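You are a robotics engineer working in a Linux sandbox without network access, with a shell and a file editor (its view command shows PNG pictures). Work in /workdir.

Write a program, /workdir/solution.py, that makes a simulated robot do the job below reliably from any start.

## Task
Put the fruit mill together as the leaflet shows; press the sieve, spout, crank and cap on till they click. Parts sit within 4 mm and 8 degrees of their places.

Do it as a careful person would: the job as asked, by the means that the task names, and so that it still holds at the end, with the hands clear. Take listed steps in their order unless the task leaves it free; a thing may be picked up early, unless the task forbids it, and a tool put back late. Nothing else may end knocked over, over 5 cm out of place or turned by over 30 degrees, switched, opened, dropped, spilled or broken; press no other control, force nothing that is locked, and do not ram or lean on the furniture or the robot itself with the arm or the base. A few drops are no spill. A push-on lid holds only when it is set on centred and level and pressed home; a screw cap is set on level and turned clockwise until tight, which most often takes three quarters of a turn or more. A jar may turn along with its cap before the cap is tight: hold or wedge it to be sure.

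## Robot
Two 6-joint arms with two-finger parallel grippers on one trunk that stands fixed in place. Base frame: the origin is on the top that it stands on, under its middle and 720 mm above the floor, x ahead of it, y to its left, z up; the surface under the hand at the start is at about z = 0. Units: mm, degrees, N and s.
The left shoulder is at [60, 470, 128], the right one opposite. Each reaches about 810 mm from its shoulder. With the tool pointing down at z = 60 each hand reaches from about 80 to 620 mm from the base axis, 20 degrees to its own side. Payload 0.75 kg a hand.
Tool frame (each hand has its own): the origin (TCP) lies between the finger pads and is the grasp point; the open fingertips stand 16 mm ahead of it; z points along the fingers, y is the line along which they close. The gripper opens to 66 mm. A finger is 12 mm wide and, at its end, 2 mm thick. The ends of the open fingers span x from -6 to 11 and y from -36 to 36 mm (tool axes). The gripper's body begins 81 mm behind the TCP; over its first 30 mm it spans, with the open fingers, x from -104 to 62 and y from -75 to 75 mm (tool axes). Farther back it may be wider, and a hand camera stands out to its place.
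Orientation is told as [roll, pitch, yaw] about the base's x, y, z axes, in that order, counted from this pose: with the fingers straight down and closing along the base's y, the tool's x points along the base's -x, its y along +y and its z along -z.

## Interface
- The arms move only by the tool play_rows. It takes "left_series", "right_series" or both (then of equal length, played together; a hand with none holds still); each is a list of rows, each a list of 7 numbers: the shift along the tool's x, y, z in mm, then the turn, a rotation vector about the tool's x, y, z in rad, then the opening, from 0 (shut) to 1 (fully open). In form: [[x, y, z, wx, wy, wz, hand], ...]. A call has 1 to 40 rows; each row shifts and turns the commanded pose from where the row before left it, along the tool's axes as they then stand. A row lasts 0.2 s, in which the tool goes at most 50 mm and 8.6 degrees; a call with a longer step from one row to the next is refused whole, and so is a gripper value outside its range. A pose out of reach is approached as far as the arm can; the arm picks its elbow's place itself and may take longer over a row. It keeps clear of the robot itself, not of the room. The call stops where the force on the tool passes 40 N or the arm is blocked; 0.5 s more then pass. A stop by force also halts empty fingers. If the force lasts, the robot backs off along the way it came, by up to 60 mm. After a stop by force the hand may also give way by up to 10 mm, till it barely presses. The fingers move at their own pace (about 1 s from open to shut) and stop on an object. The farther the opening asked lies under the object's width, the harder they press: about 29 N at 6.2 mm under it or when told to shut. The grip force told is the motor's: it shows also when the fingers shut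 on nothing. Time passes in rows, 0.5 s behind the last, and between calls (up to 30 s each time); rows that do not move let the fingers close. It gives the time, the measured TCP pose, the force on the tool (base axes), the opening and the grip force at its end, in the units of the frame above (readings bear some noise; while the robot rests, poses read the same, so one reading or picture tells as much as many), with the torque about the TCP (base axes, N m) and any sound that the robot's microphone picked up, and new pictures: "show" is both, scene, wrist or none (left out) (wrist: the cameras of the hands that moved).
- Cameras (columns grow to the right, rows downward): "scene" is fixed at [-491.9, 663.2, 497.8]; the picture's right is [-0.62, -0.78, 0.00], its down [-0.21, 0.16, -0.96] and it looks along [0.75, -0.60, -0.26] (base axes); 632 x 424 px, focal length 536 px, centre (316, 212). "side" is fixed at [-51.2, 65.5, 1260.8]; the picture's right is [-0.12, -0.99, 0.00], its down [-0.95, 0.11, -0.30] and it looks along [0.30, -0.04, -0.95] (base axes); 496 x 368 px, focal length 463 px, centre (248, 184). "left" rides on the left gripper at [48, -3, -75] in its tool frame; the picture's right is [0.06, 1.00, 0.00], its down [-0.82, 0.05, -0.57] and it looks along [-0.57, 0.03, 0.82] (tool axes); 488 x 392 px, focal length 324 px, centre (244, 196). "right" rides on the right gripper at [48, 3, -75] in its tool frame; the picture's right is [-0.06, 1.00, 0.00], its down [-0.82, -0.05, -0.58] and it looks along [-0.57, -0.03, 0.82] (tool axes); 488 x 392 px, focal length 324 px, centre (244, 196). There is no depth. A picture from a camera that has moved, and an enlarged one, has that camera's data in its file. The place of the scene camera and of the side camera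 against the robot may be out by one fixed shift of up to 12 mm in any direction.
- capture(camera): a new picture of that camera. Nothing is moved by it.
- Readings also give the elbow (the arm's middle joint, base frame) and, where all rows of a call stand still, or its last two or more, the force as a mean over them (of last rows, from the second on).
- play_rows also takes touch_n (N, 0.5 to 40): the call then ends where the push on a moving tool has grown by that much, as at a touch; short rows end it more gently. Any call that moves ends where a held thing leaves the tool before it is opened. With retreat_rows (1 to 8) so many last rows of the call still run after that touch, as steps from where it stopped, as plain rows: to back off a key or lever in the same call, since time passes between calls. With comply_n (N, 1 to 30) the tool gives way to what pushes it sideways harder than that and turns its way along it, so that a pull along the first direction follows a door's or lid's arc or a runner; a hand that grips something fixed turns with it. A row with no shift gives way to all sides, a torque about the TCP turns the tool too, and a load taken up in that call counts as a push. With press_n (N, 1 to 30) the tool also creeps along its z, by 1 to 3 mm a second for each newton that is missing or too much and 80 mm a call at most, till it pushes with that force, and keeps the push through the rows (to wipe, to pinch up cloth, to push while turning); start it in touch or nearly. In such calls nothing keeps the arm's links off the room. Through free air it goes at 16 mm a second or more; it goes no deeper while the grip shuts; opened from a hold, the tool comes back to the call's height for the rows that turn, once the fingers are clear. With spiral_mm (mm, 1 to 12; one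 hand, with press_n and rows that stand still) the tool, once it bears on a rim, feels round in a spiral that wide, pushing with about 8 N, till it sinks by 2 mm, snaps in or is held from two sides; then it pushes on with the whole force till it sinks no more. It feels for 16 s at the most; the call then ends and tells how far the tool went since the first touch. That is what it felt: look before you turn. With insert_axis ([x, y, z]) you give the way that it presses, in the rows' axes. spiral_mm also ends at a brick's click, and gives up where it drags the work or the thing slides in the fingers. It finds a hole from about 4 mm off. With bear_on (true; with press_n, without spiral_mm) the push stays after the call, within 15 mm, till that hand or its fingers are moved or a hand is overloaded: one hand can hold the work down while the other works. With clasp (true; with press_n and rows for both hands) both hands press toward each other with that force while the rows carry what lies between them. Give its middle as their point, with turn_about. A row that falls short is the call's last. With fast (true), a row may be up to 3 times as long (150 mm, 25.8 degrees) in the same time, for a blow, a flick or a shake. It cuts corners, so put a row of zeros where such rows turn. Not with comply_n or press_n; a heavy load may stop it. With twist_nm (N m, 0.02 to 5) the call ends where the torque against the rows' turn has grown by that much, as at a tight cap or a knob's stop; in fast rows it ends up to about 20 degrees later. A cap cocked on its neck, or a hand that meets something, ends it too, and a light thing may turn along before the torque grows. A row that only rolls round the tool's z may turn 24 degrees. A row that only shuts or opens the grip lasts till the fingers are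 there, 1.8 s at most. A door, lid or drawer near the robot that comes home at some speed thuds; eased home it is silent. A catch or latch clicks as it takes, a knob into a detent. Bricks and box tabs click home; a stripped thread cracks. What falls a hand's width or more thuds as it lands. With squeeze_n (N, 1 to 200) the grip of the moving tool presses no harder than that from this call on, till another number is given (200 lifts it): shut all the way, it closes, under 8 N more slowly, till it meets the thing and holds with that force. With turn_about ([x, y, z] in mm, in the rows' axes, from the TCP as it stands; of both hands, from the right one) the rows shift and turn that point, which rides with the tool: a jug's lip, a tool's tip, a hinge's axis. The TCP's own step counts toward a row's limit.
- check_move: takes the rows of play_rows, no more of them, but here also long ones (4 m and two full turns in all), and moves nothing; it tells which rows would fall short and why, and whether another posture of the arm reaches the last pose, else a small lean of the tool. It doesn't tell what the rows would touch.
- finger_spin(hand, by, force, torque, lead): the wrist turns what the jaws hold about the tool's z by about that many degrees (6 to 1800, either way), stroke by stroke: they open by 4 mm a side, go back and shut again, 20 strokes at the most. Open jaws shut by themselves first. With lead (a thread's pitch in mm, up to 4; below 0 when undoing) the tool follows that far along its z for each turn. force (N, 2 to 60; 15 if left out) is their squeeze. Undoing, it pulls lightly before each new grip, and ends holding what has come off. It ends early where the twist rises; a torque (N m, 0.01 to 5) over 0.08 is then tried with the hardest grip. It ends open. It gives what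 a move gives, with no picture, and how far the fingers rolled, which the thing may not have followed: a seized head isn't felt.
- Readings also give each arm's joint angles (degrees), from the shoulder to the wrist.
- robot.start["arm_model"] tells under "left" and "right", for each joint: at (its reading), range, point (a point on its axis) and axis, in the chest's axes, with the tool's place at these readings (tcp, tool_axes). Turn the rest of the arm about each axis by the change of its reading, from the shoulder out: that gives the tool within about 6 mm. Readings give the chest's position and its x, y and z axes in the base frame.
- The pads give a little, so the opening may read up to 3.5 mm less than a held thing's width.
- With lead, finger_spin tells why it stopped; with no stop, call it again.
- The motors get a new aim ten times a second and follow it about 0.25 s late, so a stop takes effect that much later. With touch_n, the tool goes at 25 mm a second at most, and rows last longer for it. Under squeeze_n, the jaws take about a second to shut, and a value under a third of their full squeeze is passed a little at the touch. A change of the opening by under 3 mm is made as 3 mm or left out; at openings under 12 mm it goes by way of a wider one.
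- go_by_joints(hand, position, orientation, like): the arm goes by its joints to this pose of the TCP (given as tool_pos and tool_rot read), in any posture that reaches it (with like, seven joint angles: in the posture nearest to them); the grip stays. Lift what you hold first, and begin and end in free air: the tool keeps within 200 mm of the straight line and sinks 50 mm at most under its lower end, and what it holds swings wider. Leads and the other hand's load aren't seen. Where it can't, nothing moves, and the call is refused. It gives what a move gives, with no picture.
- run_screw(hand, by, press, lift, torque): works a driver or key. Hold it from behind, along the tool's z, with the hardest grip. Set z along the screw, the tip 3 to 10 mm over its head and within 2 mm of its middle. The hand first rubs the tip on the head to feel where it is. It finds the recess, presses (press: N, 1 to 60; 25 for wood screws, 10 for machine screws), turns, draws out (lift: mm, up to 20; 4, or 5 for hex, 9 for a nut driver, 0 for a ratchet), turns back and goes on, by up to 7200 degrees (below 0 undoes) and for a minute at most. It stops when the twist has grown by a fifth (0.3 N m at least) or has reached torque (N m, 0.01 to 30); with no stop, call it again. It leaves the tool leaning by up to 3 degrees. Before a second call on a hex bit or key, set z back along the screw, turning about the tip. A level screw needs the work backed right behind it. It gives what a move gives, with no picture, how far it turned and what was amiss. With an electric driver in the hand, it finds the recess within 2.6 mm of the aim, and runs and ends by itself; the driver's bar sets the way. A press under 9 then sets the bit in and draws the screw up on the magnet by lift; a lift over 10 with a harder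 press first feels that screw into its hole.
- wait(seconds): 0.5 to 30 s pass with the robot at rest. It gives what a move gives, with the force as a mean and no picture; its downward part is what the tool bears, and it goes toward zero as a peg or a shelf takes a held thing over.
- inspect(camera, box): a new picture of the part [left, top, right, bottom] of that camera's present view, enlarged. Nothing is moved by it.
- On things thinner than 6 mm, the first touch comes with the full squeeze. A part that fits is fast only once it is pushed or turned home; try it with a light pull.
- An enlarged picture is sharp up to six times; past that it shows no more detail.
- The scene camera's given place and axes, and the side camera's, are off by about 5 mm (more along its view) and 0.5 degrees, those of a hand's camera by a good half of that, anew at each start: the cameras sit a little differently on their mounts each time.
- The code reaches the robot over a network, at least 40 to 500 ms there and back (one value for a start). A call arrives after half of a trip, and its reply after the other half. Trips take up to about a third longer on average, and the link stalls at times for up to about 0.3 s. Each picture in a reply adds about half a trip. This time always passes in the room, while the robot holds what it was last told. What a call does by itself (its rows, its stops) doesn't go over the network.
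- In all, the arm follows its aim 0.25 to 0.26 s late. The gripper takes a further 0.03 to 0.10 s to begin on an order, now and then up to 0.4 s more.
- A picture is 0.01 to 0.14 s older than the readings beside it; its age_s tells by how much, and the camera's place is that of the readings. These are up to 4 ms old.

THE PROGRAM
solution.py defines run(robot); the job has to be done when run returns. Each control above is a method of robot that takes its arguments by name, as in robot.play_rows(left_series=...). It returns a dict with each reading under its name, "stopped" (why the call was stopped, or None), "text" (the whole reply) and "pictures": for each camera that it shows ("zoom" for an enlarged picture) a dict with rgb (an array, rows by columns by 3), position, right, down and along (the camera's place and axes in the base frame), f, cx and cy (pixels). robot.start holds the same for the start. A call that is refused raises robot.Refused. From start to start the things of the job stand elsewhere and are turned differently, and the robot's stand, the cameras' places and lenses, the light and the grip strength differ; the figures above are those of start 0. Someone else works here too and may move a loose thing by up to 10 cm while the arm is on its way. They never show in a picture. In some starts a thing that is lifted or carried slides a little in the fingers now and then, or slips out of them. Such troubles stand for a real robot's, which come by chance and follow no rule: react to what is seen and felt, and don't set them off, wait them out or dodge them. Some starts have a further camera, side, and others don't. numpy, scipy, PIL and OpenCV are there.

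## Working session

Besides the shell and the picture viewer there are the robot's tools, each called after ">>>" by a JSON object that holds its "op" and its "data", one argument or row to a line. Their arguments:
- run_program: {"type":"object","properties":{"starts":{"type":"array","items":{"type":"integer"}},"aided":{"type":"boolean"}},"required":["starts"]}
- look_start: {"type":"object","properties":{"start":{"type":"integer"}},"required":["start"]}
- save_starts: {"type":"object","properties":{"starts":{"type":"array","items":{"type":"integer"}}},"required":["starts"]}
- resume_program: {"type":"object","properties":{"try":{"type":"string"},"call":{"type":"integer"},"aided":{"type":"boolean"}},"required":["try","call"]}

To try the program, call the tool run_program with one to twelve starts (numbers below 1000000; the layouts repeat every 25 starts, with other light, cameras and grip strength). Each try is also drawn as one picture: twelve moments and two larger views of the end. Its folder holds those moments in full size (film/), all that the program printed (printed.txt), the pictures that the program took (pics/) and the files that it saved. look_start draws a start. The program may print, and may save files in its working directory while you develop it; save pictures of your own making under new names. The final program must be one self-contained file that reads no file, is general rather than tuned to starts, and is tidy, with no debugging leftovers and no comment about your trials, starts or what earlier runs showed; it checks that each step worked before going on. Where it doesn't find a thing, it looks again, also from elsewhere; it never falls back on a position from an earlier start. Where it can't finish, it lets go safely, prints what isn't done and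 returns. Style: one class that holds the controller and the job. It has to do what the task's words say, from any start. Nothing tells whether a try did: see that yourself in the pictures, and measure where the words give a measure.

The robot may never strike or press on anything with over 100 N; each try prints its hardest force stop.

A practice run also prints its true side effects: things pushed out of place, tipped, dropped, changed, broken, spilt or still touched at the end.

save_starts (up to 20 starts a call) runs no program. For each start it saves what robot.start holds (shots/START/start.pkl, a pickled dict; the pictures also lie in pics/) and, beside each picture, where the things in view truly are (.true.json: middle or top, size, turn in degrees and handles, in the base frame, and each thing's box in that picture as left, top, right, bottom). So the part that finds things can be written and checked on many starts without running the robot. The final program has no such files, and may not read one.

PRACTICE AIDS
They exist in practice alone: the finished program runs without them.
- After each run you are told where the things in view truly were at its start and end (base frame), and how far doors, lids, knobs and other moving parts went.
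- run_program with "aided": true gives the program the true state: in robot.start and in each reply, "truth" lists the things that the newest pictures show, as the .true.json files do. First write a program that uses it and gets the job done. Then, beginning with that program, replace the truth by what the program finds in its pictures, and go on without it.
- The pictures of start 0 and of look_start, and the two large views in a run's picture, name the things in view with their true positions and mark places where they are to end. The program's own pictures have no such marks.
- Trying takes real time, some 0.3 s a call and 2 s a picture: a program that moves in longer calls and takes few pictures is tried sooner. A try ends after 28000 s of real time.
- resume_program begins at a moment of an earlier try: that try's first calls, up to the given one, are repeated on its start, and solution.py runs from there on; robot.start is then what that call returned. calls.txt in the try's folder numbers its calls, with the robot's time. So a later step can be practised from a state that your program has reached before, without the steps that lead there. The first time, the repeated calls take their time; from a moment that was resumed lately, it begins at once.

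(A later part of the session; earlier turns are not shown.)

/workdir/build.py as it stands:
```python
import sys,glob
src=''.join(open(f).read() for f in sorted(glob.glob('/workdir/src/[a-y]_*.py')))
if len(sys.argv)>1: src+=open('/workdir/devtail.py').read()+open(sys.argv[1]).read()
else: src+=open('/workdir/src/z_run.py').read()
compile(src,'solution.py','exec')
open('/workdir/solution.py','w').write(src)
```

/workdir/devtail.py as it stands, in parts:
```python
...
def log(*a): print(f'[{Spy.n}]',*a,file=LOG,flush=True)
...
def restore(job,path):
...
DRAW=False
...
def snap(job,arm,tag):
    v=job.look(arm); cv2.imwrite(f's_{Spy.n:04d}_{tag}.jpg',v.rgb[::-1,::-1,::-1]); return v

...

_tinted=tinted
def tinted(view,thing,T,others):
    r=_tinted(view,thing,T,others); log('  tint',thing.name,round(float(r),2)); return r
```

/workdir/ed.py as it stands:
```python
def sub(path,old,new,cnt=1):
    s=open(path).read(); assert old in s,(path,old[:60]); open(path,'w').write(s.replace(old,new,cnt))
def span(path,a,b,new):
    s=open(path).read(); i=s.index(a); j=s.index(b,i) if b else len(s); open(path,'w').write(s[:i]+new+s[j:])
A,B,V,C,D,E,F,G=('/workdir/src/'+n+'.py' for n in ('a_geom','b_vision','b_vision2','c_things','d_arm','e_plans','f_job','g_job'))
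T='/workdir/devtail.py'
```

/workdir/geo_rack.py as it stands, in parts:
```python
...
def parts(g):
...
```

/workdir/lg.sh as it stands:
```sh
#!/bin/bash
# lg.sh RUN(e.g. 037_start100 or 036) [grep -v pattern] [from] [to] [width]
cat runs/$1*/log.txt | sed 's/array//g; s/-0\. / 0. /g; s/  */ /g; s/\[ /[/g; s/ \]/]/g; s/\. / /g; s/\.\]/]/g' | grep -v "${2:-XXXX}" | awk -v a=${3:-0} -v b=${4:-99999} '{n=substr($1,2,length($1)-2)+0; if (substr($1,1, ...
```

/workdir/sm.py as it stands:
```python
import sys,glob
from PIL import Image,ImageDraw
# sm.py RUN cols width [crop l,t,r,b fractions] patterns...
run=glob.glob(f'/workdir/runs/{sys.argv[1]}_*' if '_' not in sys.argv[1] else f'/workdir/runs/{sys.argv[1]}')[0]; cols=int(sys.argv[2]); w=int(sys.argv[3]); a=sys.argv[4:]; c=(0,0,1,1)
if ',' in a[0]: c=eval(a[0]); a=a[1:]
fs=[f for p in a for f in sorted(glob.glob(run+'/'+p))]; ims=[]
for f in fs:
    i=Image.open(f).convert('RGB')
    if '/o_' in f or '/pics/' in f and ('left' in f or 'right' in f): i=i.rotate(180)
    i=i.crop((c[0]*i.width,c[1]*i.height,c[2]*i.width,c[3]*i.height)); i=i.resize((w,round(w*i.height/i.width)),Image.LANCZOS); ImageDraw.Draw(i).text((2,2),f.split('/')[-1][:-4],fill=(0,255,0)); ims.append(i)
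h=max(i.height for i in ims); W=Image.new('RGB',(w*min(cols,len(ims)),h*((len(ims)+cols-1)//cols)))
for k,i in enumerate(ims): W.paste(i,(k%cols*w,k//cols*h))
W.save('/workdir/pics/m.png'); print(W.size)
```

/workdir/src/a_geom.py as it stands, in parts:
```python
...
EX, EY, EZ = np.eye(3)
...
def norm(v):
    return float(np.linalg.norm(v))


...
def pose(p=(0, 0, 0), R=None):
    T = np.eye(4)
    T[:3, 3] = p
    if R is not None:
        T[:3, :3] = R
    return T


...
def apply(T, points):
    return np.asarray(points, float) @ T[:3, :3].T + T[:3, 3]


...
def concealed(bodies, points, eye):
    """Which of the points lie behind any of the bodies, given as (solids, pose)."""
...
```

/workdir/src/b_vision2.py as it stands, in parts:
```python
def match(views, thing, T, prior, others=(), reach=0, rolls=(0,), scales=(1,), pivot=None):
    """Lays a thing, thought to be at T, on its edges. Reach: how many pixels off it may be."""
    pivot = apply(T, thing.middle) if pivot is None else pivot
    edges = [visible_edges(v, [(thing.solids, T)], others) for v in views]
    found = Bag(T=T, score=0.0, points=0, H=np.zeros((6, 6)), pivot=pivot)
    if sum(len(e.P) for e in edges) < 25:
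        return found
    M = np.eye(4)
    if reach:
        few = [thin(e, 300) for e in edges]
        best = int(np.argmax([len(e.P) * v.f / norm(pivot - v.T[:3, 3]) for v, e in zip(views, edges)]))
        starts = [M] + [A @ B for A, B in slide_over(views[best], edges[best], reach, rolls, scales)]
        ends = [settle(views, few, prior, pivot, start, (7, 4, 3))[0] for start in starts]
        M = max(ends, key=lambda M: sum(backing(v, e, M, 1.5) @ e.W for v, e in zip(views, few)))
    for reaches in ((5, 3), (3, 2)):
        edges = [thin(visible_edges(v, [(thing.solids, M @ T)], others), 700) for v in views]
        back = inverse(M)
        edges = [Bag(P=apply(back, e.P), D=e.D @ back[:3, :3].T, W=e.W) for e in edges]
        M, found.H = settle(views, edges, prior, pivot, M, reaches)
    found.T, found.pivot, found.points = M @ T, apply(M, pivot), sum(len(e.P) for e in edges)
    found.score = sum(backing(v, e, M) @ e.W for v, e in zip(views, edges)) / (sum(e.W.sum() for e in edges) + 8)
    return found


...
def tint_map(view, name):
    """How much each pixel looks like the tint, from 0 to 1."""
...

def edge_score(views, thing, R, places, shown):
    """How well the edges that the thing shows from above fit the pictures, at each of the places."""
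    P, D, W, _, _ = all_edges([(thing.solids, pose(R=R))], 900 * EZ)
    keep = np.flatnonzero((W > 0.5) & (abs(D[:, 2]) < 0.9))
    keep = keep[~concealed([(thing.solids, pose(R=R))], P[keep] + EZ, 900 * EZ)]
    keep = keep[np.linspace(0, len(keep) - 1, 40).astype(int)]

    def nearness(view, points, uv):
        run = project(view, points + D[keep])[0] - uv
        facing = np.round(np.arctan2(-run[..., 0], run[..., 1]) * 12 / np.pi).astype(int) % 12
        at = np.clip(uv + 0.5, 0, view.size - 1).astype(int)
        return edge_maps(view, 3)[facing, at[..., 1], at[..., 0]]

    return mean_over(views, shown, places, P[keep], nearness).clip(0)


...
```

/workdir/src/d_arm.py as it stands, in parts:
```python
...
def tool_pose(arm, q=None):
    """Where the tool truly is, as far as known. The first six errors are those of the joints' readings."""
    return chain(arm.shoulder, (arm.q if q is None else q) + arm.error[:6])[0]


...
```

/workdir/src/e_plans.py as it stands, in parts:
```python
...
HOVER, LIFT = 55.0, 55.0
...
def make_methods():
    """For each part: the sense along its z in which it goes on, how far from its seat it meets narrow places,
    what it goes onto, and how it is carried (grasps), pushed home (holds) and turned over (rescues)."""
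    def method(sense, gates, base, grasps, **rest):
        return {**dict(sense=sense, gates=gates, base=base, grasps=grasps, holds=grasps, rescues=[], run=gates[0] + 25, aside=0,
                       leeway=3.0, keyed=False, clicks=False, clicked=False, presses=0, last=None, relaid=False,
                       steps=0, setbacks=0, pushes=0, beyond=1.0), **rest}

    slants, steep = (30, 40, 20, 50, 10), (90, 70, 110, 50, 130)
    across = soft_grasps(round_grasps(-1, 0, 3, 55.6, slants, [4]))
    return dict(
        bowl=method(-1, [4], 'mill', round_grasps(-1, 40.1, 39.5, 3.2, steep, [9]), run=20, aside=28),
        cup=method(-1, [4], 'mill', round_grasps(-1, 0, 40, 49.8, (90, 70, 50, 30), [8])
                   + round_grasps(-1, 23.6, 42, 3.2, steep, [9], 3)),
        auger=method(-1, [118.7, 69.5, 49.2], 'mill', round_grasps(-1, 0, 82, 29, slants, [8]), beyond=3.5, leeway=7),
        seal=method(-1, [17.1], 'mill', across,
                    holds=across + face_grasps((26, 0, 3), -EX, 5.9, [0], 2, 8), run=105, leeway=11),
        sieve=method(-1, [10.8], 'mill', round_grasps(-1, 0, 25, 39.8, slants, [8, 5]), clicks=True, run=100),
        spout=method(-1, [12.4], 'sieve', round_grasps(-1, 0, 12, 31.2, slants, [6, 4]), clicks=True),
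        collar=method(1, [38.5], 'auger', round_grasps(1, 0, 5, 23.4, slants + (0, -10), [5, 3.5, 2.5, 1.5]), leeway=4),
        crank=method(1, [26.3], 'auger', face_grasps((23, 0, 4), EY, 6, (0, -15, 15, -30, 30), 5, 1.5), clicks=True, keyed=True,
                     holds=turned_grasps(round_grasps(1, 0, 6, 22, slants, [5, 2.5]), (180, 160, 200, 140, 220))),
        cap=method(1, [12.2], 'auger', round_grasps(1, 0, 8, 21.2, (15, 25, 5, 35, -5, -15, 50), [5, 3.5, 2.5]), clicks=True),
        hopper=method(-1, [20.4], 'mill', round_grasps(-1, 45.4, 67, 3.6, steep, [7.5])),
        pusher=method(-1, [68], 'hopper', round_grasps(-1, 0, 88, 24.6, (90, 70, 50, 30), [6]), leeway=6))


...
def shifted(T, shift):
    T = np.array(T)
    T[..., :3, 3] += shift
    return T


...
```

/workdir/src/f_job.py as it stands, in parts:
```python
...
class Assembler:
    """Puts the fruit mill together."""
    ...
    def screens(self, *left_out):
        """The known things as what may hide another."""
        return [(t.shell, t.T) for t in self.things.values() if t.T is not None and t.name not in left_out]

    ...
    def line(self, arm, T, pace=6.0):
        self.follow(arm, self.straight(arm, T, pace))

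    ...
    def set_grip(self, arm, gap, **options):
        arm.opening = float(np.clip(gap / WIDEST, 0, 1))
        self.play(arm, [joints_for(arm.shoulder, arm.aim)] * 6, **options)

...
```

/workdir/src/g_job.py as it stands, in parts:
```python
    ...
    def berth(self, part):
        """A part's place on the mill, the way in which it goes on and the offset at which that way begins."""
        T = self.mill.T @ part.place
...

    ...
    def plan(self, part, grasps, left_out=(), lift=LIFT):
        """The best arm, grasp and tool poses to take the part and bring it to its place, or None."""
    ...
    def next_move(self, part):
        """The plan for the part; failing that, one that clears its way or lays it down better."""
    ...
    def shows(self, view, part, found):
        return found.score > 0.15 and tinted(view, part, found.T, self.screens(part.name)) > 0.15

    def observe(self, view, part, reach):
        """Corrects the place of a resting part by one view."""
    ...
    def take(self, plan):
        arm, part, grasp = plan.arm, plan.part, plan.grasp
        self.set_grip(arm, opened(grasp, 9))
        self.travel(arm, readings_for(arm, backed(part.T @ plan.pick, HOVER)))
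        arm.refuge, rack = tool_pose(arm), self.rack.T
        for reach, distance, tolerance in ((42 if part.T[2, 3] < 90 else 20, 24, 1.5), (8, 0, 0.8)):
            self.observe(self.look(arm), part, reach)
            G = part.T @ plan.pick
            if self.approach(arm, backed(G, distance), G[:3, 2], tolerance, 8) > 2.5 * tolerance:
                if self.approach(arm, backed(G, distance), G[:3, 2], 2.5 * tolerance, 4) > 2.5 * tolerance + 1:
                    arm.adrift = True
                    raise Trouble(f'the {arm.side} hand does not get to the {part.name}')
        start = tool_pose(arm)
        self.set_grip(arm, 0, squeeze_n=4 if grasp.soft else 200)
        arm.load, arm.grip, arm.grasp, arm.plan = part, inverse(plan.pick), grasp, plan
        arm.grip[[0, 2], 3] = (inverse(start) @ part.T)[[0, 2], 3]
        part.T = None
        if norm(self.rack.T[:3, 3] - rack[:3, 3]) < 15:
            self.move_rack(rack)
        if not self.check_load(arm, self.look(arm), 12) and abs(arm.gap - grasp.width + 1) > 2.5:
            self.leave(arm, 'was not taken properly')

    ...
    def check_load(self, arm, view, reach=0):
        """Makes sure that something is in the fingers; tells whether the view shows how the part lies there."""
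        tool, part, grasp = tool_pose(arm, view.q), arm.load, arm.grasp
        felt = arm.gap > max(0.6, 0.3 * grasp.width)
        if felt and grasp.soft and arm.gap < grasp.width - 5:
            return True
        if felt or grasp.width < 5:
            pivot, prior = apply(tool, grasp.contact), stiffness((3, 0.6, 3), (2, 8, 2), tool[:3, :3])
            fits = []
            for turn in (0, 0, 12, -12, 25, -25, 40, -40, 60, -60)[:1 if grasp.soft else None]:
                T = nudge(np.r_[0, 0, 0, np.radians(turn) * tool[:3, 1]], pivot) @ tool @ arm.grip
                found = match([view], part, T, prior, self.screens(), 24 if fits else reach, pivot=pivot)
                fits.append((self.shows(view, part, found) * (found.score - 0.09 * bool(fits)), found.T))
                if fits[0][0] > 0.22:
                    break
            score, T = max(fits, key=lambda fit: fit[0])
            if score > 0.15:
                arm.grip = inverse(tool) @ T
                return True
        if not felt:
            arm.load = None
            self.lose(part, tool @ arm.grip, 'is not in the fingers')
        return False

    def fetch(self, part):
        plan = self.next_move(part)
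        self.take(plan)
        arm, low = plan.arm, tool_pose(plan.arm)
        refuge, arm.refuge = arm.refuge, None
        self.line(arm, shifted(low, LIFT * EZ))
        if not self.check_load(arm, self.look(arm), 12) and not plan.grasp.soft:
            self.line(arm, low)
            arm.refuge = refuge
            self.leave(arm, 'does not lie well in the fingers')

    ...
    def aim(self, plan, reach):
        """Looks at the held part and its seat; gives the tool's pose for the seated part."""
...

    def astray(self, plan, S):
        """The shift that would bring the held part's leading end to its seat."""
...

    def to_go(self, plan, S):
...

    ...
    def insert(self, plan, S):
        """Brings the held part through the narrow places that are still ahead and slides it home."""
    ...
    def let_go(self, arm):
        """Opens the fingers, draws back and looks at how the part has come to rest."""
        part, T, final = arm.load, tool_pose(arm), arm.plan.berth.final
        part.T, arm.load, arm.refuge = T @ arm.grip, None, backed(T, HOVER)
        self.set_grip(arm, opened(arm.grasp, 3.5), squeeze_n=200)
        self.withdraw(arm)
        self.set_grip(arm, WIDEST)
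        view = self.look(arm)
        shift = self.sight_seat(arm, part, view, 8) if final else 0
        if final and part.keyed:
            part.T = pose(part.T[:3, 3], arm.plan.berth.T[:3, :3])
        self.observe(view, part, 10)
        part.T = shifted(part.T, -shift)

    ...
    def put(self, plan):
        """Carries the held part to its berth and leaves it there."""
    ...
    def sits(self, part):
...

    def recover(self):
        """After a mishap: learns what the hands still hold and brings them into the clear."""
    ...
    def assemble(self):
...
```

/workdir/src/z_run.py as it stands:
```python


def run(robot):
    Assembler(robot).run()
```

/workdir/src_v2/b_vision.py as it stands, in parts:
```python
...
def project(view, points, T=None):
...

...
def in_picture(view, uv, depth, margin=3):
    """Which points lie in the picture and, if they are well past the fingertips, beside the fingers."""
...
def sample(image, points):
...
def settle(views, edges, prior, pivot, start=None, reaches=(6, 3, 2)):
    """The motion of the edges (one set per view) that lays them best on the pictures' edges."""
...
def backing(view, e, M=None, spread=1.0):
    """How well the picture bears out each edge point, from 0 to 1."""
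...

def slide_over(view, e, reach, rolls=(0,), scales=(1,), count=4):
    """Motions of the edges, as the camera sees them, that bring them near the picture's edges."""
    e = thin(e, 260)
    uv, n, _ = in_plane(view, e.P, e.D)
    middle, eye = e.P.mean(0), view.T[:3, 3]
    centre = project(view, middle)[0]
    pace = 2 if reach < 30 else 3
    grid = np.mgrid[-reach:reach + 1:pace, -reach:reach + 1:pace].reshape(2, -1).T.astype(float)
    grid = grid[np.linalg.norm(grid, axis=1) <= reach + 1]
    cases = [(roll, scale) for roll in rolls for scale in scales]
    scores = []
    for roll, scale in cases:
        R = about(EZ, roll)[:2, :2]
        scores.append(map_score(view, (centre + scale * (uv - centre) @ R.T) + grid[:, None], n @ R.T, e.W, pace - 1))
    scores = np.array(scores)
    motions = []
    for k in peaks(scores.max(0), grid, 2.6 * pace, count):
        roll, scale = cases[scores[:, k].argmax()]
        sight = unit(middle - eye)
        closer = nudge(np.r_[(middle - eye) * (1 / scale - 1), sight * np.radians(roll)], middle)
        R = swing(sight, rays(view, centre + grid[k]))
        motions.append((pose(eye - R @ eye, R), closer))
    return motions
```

View /workdir/pics/m.png

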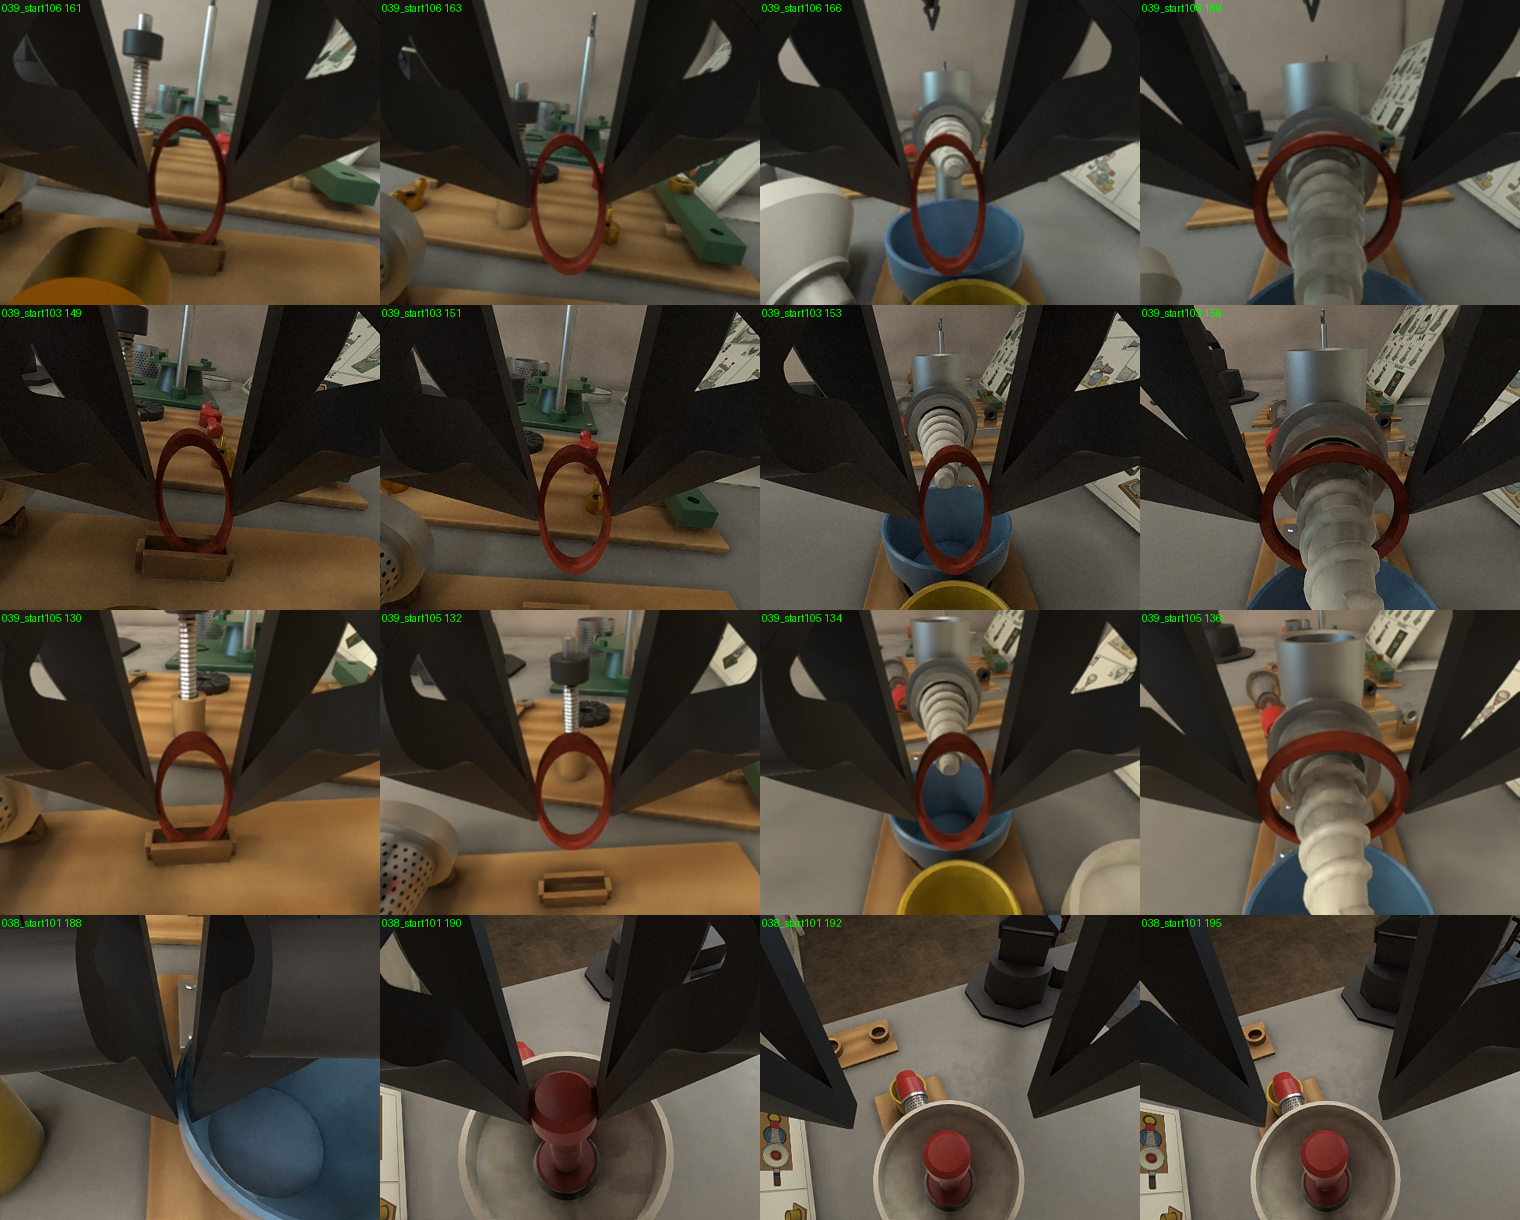

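```bash
cd /workdir; cp -r src src_v3; python3 - <<'E'
from ed import *
sub(B,'''def slide_over(view, e, reach, rolls=(0,), scales=(1,), count=4):
    """Motions of the edges, as the camera sees them, that bring them near the picture's edges."""
''','''def slide_over(view, e, reach, rolls, scales, tint, count=4):
    """Motions of the edges, as the camera sees them, that bring them near the picture's edges and their own colour."""
''')
sub(B,'''    scores = np.array(scores)
    motions = []''','''    scores = np.clip(scores, 0, None) * (0.1 + np.minimum(tint(grid), 0.6))
    motions = []''')
sub(B,'''        starts = [M] + [A @ B for A, B in slide_over(views[best], edges[best], reach, rolls, scales)]
        ends = [settle(views, few, prior, pivot, start, (7, 4, 3))[0] for start in starts]
        M = max(ends, key=lambda M: sum(backing(v, e, M, 1.5) @ e.W for v, e in zip(views, few)))
''','''        starts = [M] + slide_over(views[best], edges[best], reach, rolls, scales,
                                  lambda shifts: tinted(views[best], thing, T, others, shifts))
        ends = [settle(views, few, prior, pivot, start, (7, 4, 3))[0] for start in starts]
        M = max(ends, key=lambda M: sum(backing(v, e, M, 1.5) @ e.W for v, e in zip(views, few))
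                * (0.1 + min(tinted(views[best], thing, M @ T, others), 0.6)))
''')
sub(B,"motions.append((pose(eye - R @ eye, R), closer))","motions.append(pose(eye - R @ eye, R) @ closer)")
span(V,'def tinted(','def edge_score','''def tinted(view, thing, T, others, shifts=None):
    """How much a part's place in the view, or each shift of it, shows its chief colour (1 where that tells nothing)."""
    if getattr(thing, 'place', None) is None or 'white' in thing.colours:
        return 1.0
    name, marks = next(iter(thing.colours.items()))
    points = apply(T, marks)
    uv, depth = project(view, points)
    uv = uv[in_picture(view, uv, depth) & ~concealed(view.hand + list(others), points, view.T[:3, 3])]
    if len(uv) < 3:
        return 1.0
    if shifts is None:
        return sample(tint_map(view, name), uv[None]).mean()
    return sample(tint_map(view, name), uv + shifts[:, None]).mean(1)


''')
span(T,'_tinted=tinted',None,'''_shows=Assembler.shows
def shows(self,view,part,found):
    r=_shows(self,view,part,found); log('  tint',part.name,round(float(tinted(view,part,found.T,self.screens(part.name))),2)); return r
Assembler.shows=shows
''')
E
cat > x15.py <<'E'
def main(job):
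    global DRAW
    restore(job,'/workdir/runs/039_start106/ck_auger.pkl'); DRAW=True
    part=job.things['seal']; plan=job.next_move(part); job.take(plan); arm=plan.arm
    for f in (6,8,12,20,200):
        job.set_grip(arm,0,squeeze_n=f); snap(job,arm,f'f{f}')
    job.set_grip(arm,0,squeeze_n=12)
    low=tool_pose(arm); arm.refuge=None
    job.line(arm,shifted(low,LIFT*EZ)); snap(job,arm,'lifted')
    job.put(plan); job.sits(part)
E
python3 build.py x15.py
```

```text
Traceback (most recent call last):
  File "<stdin>", line 10, in <module>
  File "/workdir/ed.py", line 2, in sub
    s=open(path).read(); assert old in s,(path,old[:60]); open(path,'w').write(s.replace(old,new,cnt))
                                ^^^^^^^^
AssertionError: ('/workdir/src/b_vision.py', '        starts = [M] + [A @ B for A, B in slide_over(views[b')
```

>>> {"op": "resume_program", "data": {
  "try": "039_start106",
  "call": 153
}}

```text
start 106: the program ran to its end; ended at 426 s after 3 calls; force stops 0; side effects: none; picture: runs/040_start106/film.png
truly, at the start (base frame, mm): pulp bowl middle [406.0, -321.0, 24.0], turned 169.0 degrees; peel cup middle [59.0, -235.0, 26.0], turned -69.0 degrees; auger middle [168.0, 68.0, 40.0], turned -90.0 degrees; mill seal middle [330.0, 159.0, 40.0], turned -7.0 degrees; brass collar middle [320.0, 103.0, 40.0], turned -119.0 degrees; hopper middle [167.0, -273.0, 37.0], turned 12.0 degrees; pusher middle [219.0, -395.0, 49.0], turned -164.0 degrees; cone sieve middle [243.0, 126.0, 40.0], turned 94.0 degrees; peel spout middle [252.0, 26.0, 40.0], turned 94.0 degrees; crank middle [380.0, 34.0, 41.0], turned 6.0 degrees; crank cap middle [399.0, 120.0, 40.0], turned 99.0 degrees; leaflet middle [583.0, 552.0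, 133.0], turned -90.0 degrees; press handle middle [365.0, 362.0, 17.0], turned -90.0 degrees; cross beam middle [440.0, 322.0, 31.0], turned -90.0 degrees; drain disc middle [280.0, 372.0, 13.0], turned -90.0 degrees; spindle middle [285.0, 257.0, 65.0], turned -90.0 degrees
truly, at the end (base frame, mm): pulp bowl middle [305.0, -217.0, 32.0], turned 103.0 degrees; peel cup middle [306.0, -292.0, 34.0], turned -11.0 degrees; auger middle [305.0, -155.0, 104.0], turned -180.0 degrees; mill seal middle [330.0, 159.0, 41.0], turned -174.0 degrees; brass collar middle [321.0, 103.0, 40.0], turned 137.0 degrees; hopper middle [208.0, -217.0, 31.0], turned 8.0 degrees; pusher middle [219.0, -395.0, 49.0], turned -164.0 degrees; cone sieve middle [243.0, 126.0, 40.0], turned 95.0 degrees; peel spout middle [253.0, 26.0, 40.0], turned 95.0 degrees; crank middle [380.0, 34.0, 41.0], turned 6.0 degrees; crank cap middle [399.0, 120.0, 40.0], turned -84.0 degrees; drying rack middle [295.0, 80.0, 17.0], turned -84.0 degrees; spindle middle [285.0, 257.0, 65.0], turned -90.0 degrees; wing nut middle [365.0, 254.0, 19.0], turned -90.0 degrees; wing nut middle [200.0, 254.0, 19.0], turned -90.0 degrees; parts board middle [317.0, 322.0, 20.0], turned -90.0 degrees
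^^^^^^^^^^^^^^^^^^^^^^^^^^^^^^^^^^^^^^^^^^^^^^^^
TypeError: slide_over() missing 1 required positional argument: 'tint'

calls 156 real 3
```

```bash
cd /workdir; grep -n "^def match\|^def slide_over\|^def tinted" src/*; python3 - <<'E'
from ed import *
sub(V,'''        starts = [M] + [A @ B for A, B in slide_over(views[best], edges[best], reach, rolls, scales)]
        ends = [settle(views, few, prior, pivot, start, (7, 4, 3))[0] for start in starts]
        M = max(ends, key=lambda M: sum(backing(v, e, M, 1.5) @ e.W for v, e in zip(views, few)))
''','''        starts = [M] + slide_over(views[best], edges[best], reach, rolls, scales,
                                  lambda shifts: tinted(views[best], thing, T, others, shifts))
        ends = [settle(views, few, prior, pivot, start, (7, 4, 3))[0] for start in starts]
        M = max(ends, key=lambda M: sum(backing(v, e, M, 1.5) @ e.W for v, e in zip(views, few))
                * (0.1 + min(tinted(views[best], thing, M @ T, others), 0.6)))
''')
sub(B,"motions.append((pose(eye - R @ eye, R), closer))","motions.append(pose(eye - R @ eye, R) @ closer)")
span(V,'def tinted(','def edge_score','''def tinted(view, thing, T, others, shifts=None):
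    """How much a part's place in the view, or each shift of it, shows its chief colour (1 where that tells nothing)."""
    if getattr(thing, 'place', None) is None or 'white' in thing.colours:
        return 1.0
    name, marks = next(iter(thing.colours.items()))
    points = apply(T, marks)
    uv, depth = project(view, points)
    uv = uv[in_picture(view, uv, depth) & ~concealed(view.hand + list(others), points, view.T[:3, 3])]
    if len(uv) < 3:
        return 1.0
    if shifts is None:
        return sample(tint_map(view, name), uv[None]).mean()
    return sample(tint_map(view, name), uv + shifts[:, None]).mean(1)


''')
span(T,'_tinted=tinted',None,'''_shows=Assembler.shows
def shows(self,view,part,found):
    r=_shows(self,view,part,found); log('  tint',part.name,round(float(tinted(view,part,found.T,self.screens(part.name))),2)); return r
Assembler.shows=shows
''')
sub(G,'''        tool, part, grasp = tool_pose(arm, view.q), arm.load, arm.grasp
''','''        tool, part, grasp = tool_pose(arm, view.q), arm.load, arm.grasp
        reach = 36 if grasp.soft else reach
''')
E
python3 build.py x15.py && echo ok
```

```text
src/b_vision.py:191:def slide_over(view, e, reach, rolls, scales, tint, count=4):
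src/b_vision2.py:3:def match(views, thing, T, prior, others=(), reach=0, rolls=(0,), scales=(1,), pivot=None):
src/b_vision2.py:101:def tinted(view, thing, T, others):
ok
```

>>> {"op": "resume_program", "data": {
  "try": "039_start106",
  "call": 153
}}

```text
start 106: the program ran to its end; ended at 515 s after 41 calls; force stops 0; side effects: none; picture: runs/041_start106/film.png
truly, at the start (base frame, mm): pulp bowl middle [406.0, -321.0, 24.0], turned 169.0 degrees; peel cup middle [59.0, -235.0, 26.0], turned -69.0 degrees; auger middle [168.0, 68.0, 40.0], turned -90.0 degrees; mill seal middle [330.0, 159.0, 40.0], turned -7.0 degrees; brass collar middle [320.0, 103.0, 40.0], turned -119.0 degrees; hopper middle [167.0, -273.0, 37.0], turned 12.0 degrees; pusher middle [219.0, -395.0, 49.0], turned -164.0 degrees; cone sieve middle [243.0, 126.0, 40.0], turned 94.0 degrees; peel spout middle [252.0, 26.0, 40.0], turned 94.0 degrees; crank middle [380.0, 34.0, 41.0], turned 6.0 degrees; crank cap middle [399.0, 120.0, 40.0], turned 99.0 degrees; leaflet middle [583.0, 552.0, 133.0], turned -90.0 degrees; press handle middle [365.0, 362.0, 17.0], turned -90.0 degrees; cross beam middle [440.0, 322.0, 31.0], turned -90.0 degrees; drain disc middle [280.0, 372.0, 13.0], turned -90.0 degrees; spindle middle [285.0, 257.0, 65.0], turned -90.0 degrees
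truly, at the end (base frame, mm): pulp bowl middle [305.0, -217.0, 32.0], turned 103.0 degrees; peel cup middle [306.0, -292.0, 34.0], turned -11.0 degrees; auger middle [305.0, -155.0, 104.0], turned -180.0 degrees; mill seal middle [305.0, -168.0, 104.0], turned -157.0 degrees; brass collar middle [321.0, 103.0, 40.0], turned -79.0 degrees; hopper middle [208.0, -217.0, 31.0], turned 8.0 degrees; pusher middle [219.0, -395.0, 49.0], turned -164.0 degrees; cone sieve middle [243.0, 127.0, 40.0], turned 96.0 degrees; peel spout middle [253.0, 26.0, 40.0], turned 96.0 degrees; crank middle [380.0, 35.0, 41.0], turned 5.0 degrees; crank cap middle [400.0, 120.0, 40.0], turned -84.0 degrees; leaflet middle [576.0, -152.0, 133.0], turned -91.0 degrees; hopper holder middle [375.0, -455.0, 11.0], turned -90.0 degrees; drying rack middle [296.0, 81.0, 17.0], turned -84.0 degrees; spindle middle [285.0, 257.0, 65.0], turned -90.0 degrees; drain disc middle [280.0, 372.0, 13.0], turned -90.0 degrees
calls 194 real 56
```

```bash
cd /workdir; ./lg.sh 041 'match mill\|match loaded' 159 200 170; python3 sm.py 041 5 320 's_*' 'o_017[3-9]_seal*' 'o_018*_seal*' 'o_019*_seal*'
```

```text
[159] approach 2.2/-0.3 1.5/0.4 0.4/0.2
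[160] match seal 0.38 207 [0 -0.1 0.2] [0.1 0 -0.1]
[160] tint seal 0.88
[164] approach 1.5/-1.3 0.9/0.8 1.6/-0.2 0.4/-0.1
[165] grip 0 -> 28.8 3.1
[167] grip 0 -> 25.8 7.2
[169] grip 0 -> 25.8 7.2
[171] grip 0 -> 25.2 10.2
[173] grip 0 -> 24.6 17.6
[175] grip 0 -> 24.0 31.4
[177] grip 0 -> 24.9 13.8
[179] PUT seal final
[182] to go 99.7
[184] approach 0.4/1.6 0.6/0.1
[185] match seal 0.37 187 [-0.2 -1.1 -6.6] [-1.1 0 -0.5]
[185] tint seal 0.97
[185] to go 27.1
[187] approach 0.8/0.3 0.7/-0.2
[189] match seal 0.45 161 [0.2 -0.6 0.6] [-0.1 -0.1 0.7]
[189] tint seal 0.88
[189] to go 9.4
[189] engaged 17.1 at [9.4 0 0] rot [0.1 0 1.1] aim [1.3 0.1 -1.4] F [6 -6 -1] gap 53.4
[190] seated at [2.7 -0.5 -1.1] rot [0.1 -0.3 0.1] aim [-1.6 2.1 0.1] F [15 -9 6] gap 53.4
[191] grip 62.6 -> 62.7 0.8
[193] grip 66.0 -> 65.7 0.1
[194] match seal 0.42 140 [0.3 1 0.1] [1.4 1.5 0.5]
[194] tint seal 0.81
[194] SITS seal True [2.7 0.6 1.7] False
(1600, 514)
```

View /workdir/pics/m.png

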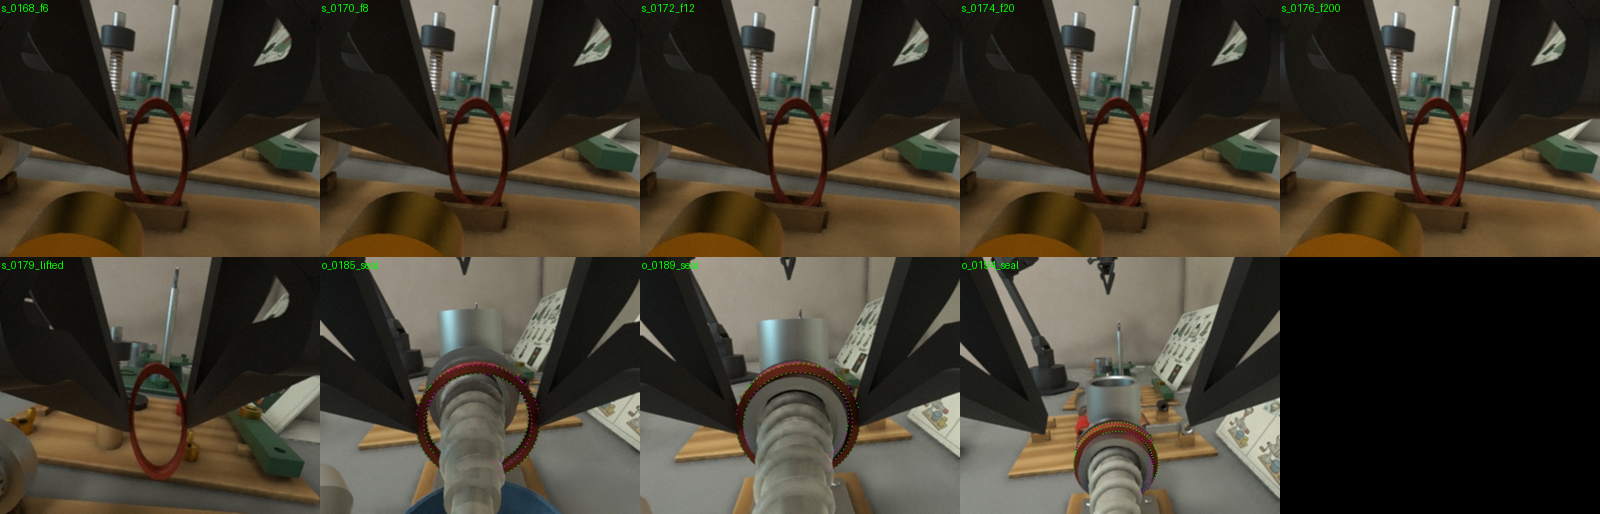

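```bash
cd /workdir; python3 - <<'E'
from ed import *
sub(G,"squeeze_n=4 if grasp.soft else 200","squeeze_n=12 if grasp.soft else 200")
sub(G,'''        self.take(plan)
        self.insert(plan, self.aim(plan, 0))
''','''        self.take(plan)
        S = self.aim(plan, 0)
        centred = shifted(S, -plan.berth.way * self.to_go(plan, S))
        if norm(self.astray(plan, centred)) > 4:
            self.line(plan.arm, centred, 2)
        self.insert(plan, S)
''')
sub(G,"        self.observe(view, part, 10)\n","        self.observe(view, part, 24 if arm.grasp.soft else 10)\n")
sub(G,"self.screens(part.name)) > 0.15\n","self.screens(part.name)) > part.vivid\n")
sub(E,"steps=0, setbacks=0, pushes=0, beyond=1.0)","steps=0, setbacks=0, pushes=0, beyond=1.0, vivid=0.17)")
sub(E,"run=105, leeway=11)","run=105, leeway=11, vivid=0.4)")
E
cat > x16.py <<'E'
import os
def main(job):
    global DRAW
    restore(job,CK); DRAW=True
    job.recover()
    for p in job.parts[STOP:]: p.setbacks=99
    job.assemble()
E
mk(){ (echo "CK='/workdir/runs/$1.pkl'; STOP=$2"; cat x16.py) > x17.py; python3 build.py x17.py; }; declare -f mk > mk.sh; echo 'mk "$@"' >> mk.sh; chmod +x mk.sh; sed -i '1i #!/bin/bash' mk.sh; ./mk.sh 039_start106/ck_trouble177 4; grep -n "not in('T'" devtail.py
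```

```text
25:    for p in job.parts: vars(p).update({k:v for k,v in fresh[p.name].items() if k not in('T','done','clicked','last','presses','relaid') or k not in vars(p)})
```

>>> {"op": "resume_program", "data": {
  "try": "039_start106",
  "call": 177
}}

```text
start 106: the program ran to its end; ended at 789 s after 118 calls; force stops 0; side effects: none; picture: runs/042_start106/film.png
truly, at the start (base frame, mm): pulp bowl middle [406.0, -321.0, 24.0], turned 169.0 degrees; peel cup middle [59.0, -235.0, 26.0], turned -69.0 degrees; auger middle [168.0, 68.0, 40.0], turned -90.0 degrees; mill seal middle [330.0, 159.0, 40.0], turned -7.0 degrees; brass collar middle [320.0, 103.0, 40.0], turned -119.0 degrees; hopper middle [167.0, -273.0, 37.0], turned 12.0 degrees; pusher middle [219.0, -395.0, 49.0], turned -164.0 degrees; cone sieve middle [243.0, 126.0, 40.0], turned 94.0 degrees; peel spout middle [252.0, 26.0, 40.0], turned 94.0 degrees; crank middle [380.0, 34.0, 41.0], turned 6.0 degrees; crank cap middle [399.0, 120.0, 40.0], turned 99.0 degrees; leaflet middle [583.0, 552.0, 133.0], turned -90.0 degrees; press handle middle [365.0, 362.0, 17.0], turned -90.0 degrees; cross beam middle [440.0, 322.0, 31.0], turned -90.0 degrees; drain disc middle [280.0, 372.0, 13.0], turned -90.0 degrees; spindle middle [285.0, 257.0, 65.0], turned -90.0 degrees
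truly, at the end (base frame, mm): pulp bowl middle [305.0, -217.0, 32.0], turned 103.0 degrees; peel cup middle [306.0, -292.0, 34.0], turned -11.0 degrees; auger middle [305.0, -156.0, 104.0], turned -179.0 degrees; mill seal middle [305.0, -171.0, 104.0], turned -180.0 degrees; brass collar middle [321.0, 103.0, 40.0], turned -76.0 degrees; hopper middle [208.0, -217.0, 31.0], turned 8.0 degrees; pusher middle [219.0, -395.0, 49.0], turned -164.0 degrees; cone sieve middle [243.0, 126.0, 40.0], turned 96.0 degrees; peel spout middle [253.0, 26.0, 40.0], turned 96.0 degrees; crank middle [380.0, 34.0, 41.0], turned 6.0 degrees; crank cap middle [399.0, 120.0, 40.0], turned -84.0 degrees; leaflet middle [576.0, -152.0, 133.0], turned -91.0 degrees; hopper holder middle [375.0, -455.0, 11.0], turned -90.0 degrees; drying rack middle [295.0, 80.0, 17.0], turned -84.0 degrees; spindle middle [285.0, 257.0, 65.0], turned -90.0 degrees; drain disc middle [280.0, 372.0, 13.0], turned -90.0 degrees
[194] the right arm was stopped: stopped in row 10 (right hand): the held th
[198] the seal is not in the fingers
[217] the right arm was stopped: stopped in row 11 (right hand): the held th
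[221] the seal is not in the fingers
[238] the right arm was stopped: stopped in row 10 (right hand): the held th
[242] the seal is not in the fingers
calls 295 real 124
```

```bash
cd /workdir; ./lg.sh 042 'match mill\|match loaded\|match rack\|match seal 0.[01]' 183 300 150 | cut -c1-140 | head -90; python3 sm.py 042 4 400 'o_018[6-9]_seal*' 'o_019[0-8]_seal*' 'o_020[0-9]_seal*' 'o_021[0-9]_seal*'
```

```text
[183] match seal 0.44 439 [-0.3 -1.3 -10.1] [3 0 -5.6]
[183] match seal 0.44 439 [0.4 5.6 -9.7] [3 0 -5.6]
[183] FOUND seal [307 -187 95] [-0.1 -0.99 -0.05]
[183] SITS seal False [22.8 10 6.4] False
[183] seal: right cost 5.5 g2.5 w55.6 d4.0 pick z[0 0.2 -1] x[-0.1 -1 -0.2] put z[0 0.2 -1] x[0 -1 -0.2]
[184] grip 66.0 -> 66.0 0.0
[186] match seal 0.45 188 [1.9 -1.8 0.3] [0.5 -0.1 -0.1]
[186] tint seal 0.99
[187] approach 0.7/-0.5
[188] match seal 0.48 182 [0.1 -0.2 -0.1] [0.1 0 -0.1]
[188] tint seal 0.98
[191] approach 0.9/-0.3 0.5/0.9 0.3/-0.3
[192] grip 0 -> 53.4 9.7
[193] match seal 0.34 167 [-0.2 -0.9 0] [0 0 0.1]
[193] tint seal 0.98
[194] REPLY stopped in row 10 (right hand): the held thing left the tool; the commanded pose is now the measured one stopped in row 10 (righ
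[194] TROUBLE the right arm was stopped: stopped in row 10 (right hand): the held thing left the tool; the commanded pose is now the measure
[194] checkpoint trouble194
[195] PUT seal final
[195] RESTATE [-0.4 -0.8 0.5 0.4 -0.2 -1] True
[196] restated [-0.2 -0.5 0.2 0.2 0 -0.1]
[198] TROUBLE the seal is not in the fingers
[198] checkpoint trouble198
[199] grip 66.0 -> 65.7 0.0
[199] FIND AGAIN seal [304.33 -271.54 99.58]
[205] match seal 0.34 499 [1.2 -0.6 -9.7] [3.7 0 -2.1]
[205] match seal 0.33 503 [1.5 6.3 -9.1] [3.7 0 -2.1]
[205] match seal 0.33 512 [1.8 13.1 -8.5] [3.6 0 -2.2]
[205] match seal 0.31 201 [6.4 0.1 1.9] [0.7 -0.4 0]
[205] FOUND seal [308 -186 95] [-0.04 -1 -0.06]
[205] SITS seal False [22.1 9.8 4.2] False
[205] seal: right cost 13.0 g2.5 w55.6 d4.0 pick z[0.1 0.8 -0.6] x[0.1 -0.6 -0.8] put z[0.1 0.8 -0.6] x[0.1 -0.6 -0.8]
[206] grip 66.0 -> 65.7 0.0
[208] match seal 0.39 212 [2.6 -2.9 0] [0.8 0 -0.7]
[208] tint seal 0.99
[210] approach 2.5/-0.6 1.0/-0.7
[211] match seal 0.48 226 [0.1 -0.3 -0.3] [0.2 0 -0.3]
[211] tint seal 0.99
[214] approach 0.4/-0.8 0.5/-0.6 0.6/0.0
[215] grip 0 -> 55.2 9.9
[216] match seal 0.41 216 [-0.1 -1.3 -0.1] [-0.5 0 -0.1]
[216] tint seal 0.99
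[217] REPLY stopped in row 11 (right hand): the held thing left the tool; the commanded pose is now the measured one stopped in row 11 (righ
[217] TROUBLE the right arm was stopped: stopped in row 11 (right hand): the held thing left the tool; the commanded pose is now the measure
[217] checkpoint trouble217
[218] PUT seal final
[218] RESTATE [0 -1.2 -0.2 0 0.1 0] True
[219] restated [-0.1 -0.3 -0.7 0.3 0.4 -0.3]
[221] TROUBLE the seal is not in the fingers
[221] checkpoint trouble221
[222] grip 66.0 -> 65.7 0.1
[222] FIND AGAIN seal [306.69 -268.14 102.96]
[228] match seal 0.2 507 [0.5 -5.4 -3.7] [-1.5 0 -1.5]
[228] match seal 0.33 524 [1.1 0.6 -9.7] [4.1 0 -8]
[228] match seal 0.33 524 [2.1 7.4 -9.1] [4 0 -8]
[228] FOUND seal [308 -185 95] [-0.14 -0.99 -0.07]
[228] SITS seal False [20.9 9.8 9] False
[228] seal: right cost 12.2 g2.5 w55.6 d4.0 pick z[0.4 0.2 -0.9] x[-0.1 -1 -0.2] put z[-0.5 0.2 -0.9] x[-0.1 -1 -0.2]
[229] grip 66.0 -> 65.7 0.1
[231] match seal 0.47 180 [1.4 -1.8 0.1] [-0.1 0 -0.1]
[231] tint seal 0.91
[233] approach 1.7/-0.7 0.7/-0.1
[234] match seal 0.47 179 [0.1 -0.3 0.1] [0 0 -0.3]
[234] tint seal 0.9
[235] approach 0.4/0.2
[236] grip 0 -> 55.2 10.3
[237] match seal 0.34 175 [-0.5 0.2 1.2] [0 0 -0.1]
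[237] tint seal 0.99
[238] REPLY stopped in row 10 (right hand): the held thing left the tool; the commanded pose is now the measured one stopped in row 10 (righ
[238] TROUBLE the right arm was stopped: stopped in row 10 (right hand): the held thing left the tool; the commanded pose is now the measure
[238] checkpoint trouble238
[239] PUT seal final
[239] RESTATE [0.2 -1 -0.3 -0.4 0 0.5] True
[240] restated [-0.3 -0.6 -0.5 0.2 -0.1 -0.4]
[242] TROUBLE the seal is not in the fingers
[242] checkpoint trouble242
[243] grip 66.0 -> 65.7 0.1
[243] FIND AGAIN seal [307.13 -268.81 102.64]
[249] match seal 0.22 487 [3.3 -4.5 -4.2] [-2.3 0 -1.5]
[249] match seal 0.22 490 [3.6 2.2 -4.1] [-2.3 0 -1.4]
[249] match seal 0.33 503 [2.4 9.7 -7.6] [4.1 0 -4.9]
[255] match seal 0.37 438 [1.6 2.8 -7.8] [4.1 0 -4.5]
[255] FOUND seal [309 -182 97] [-0.08 -0.99 -0.07]
[255] SITS seal False [18.7 8.1 6.1] False
[255] seal: right cost 13.8 g0.0 w55.6 d4.0 pick z[0 0.6 -0.8] x[-0.1 -0.8 -0.6] put z[0.3 0.5 -0.8] x[0.2 -0.9 -0.5]
[256] grip 66.0 -> 65.7 0.0
[258] match seal 0.46 187 [2.6 -1.8 -0.5] [0.7 1.8 -0.6]
[258] tint seal 0.96
[261] approach 0.9/-1.4 1.6/0.0 0.8/-0.1
[262] match seal 0.47 191 [-0.2 -0.6 0.2] [-0.1 -0.8 0]
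(1600, 642)
```

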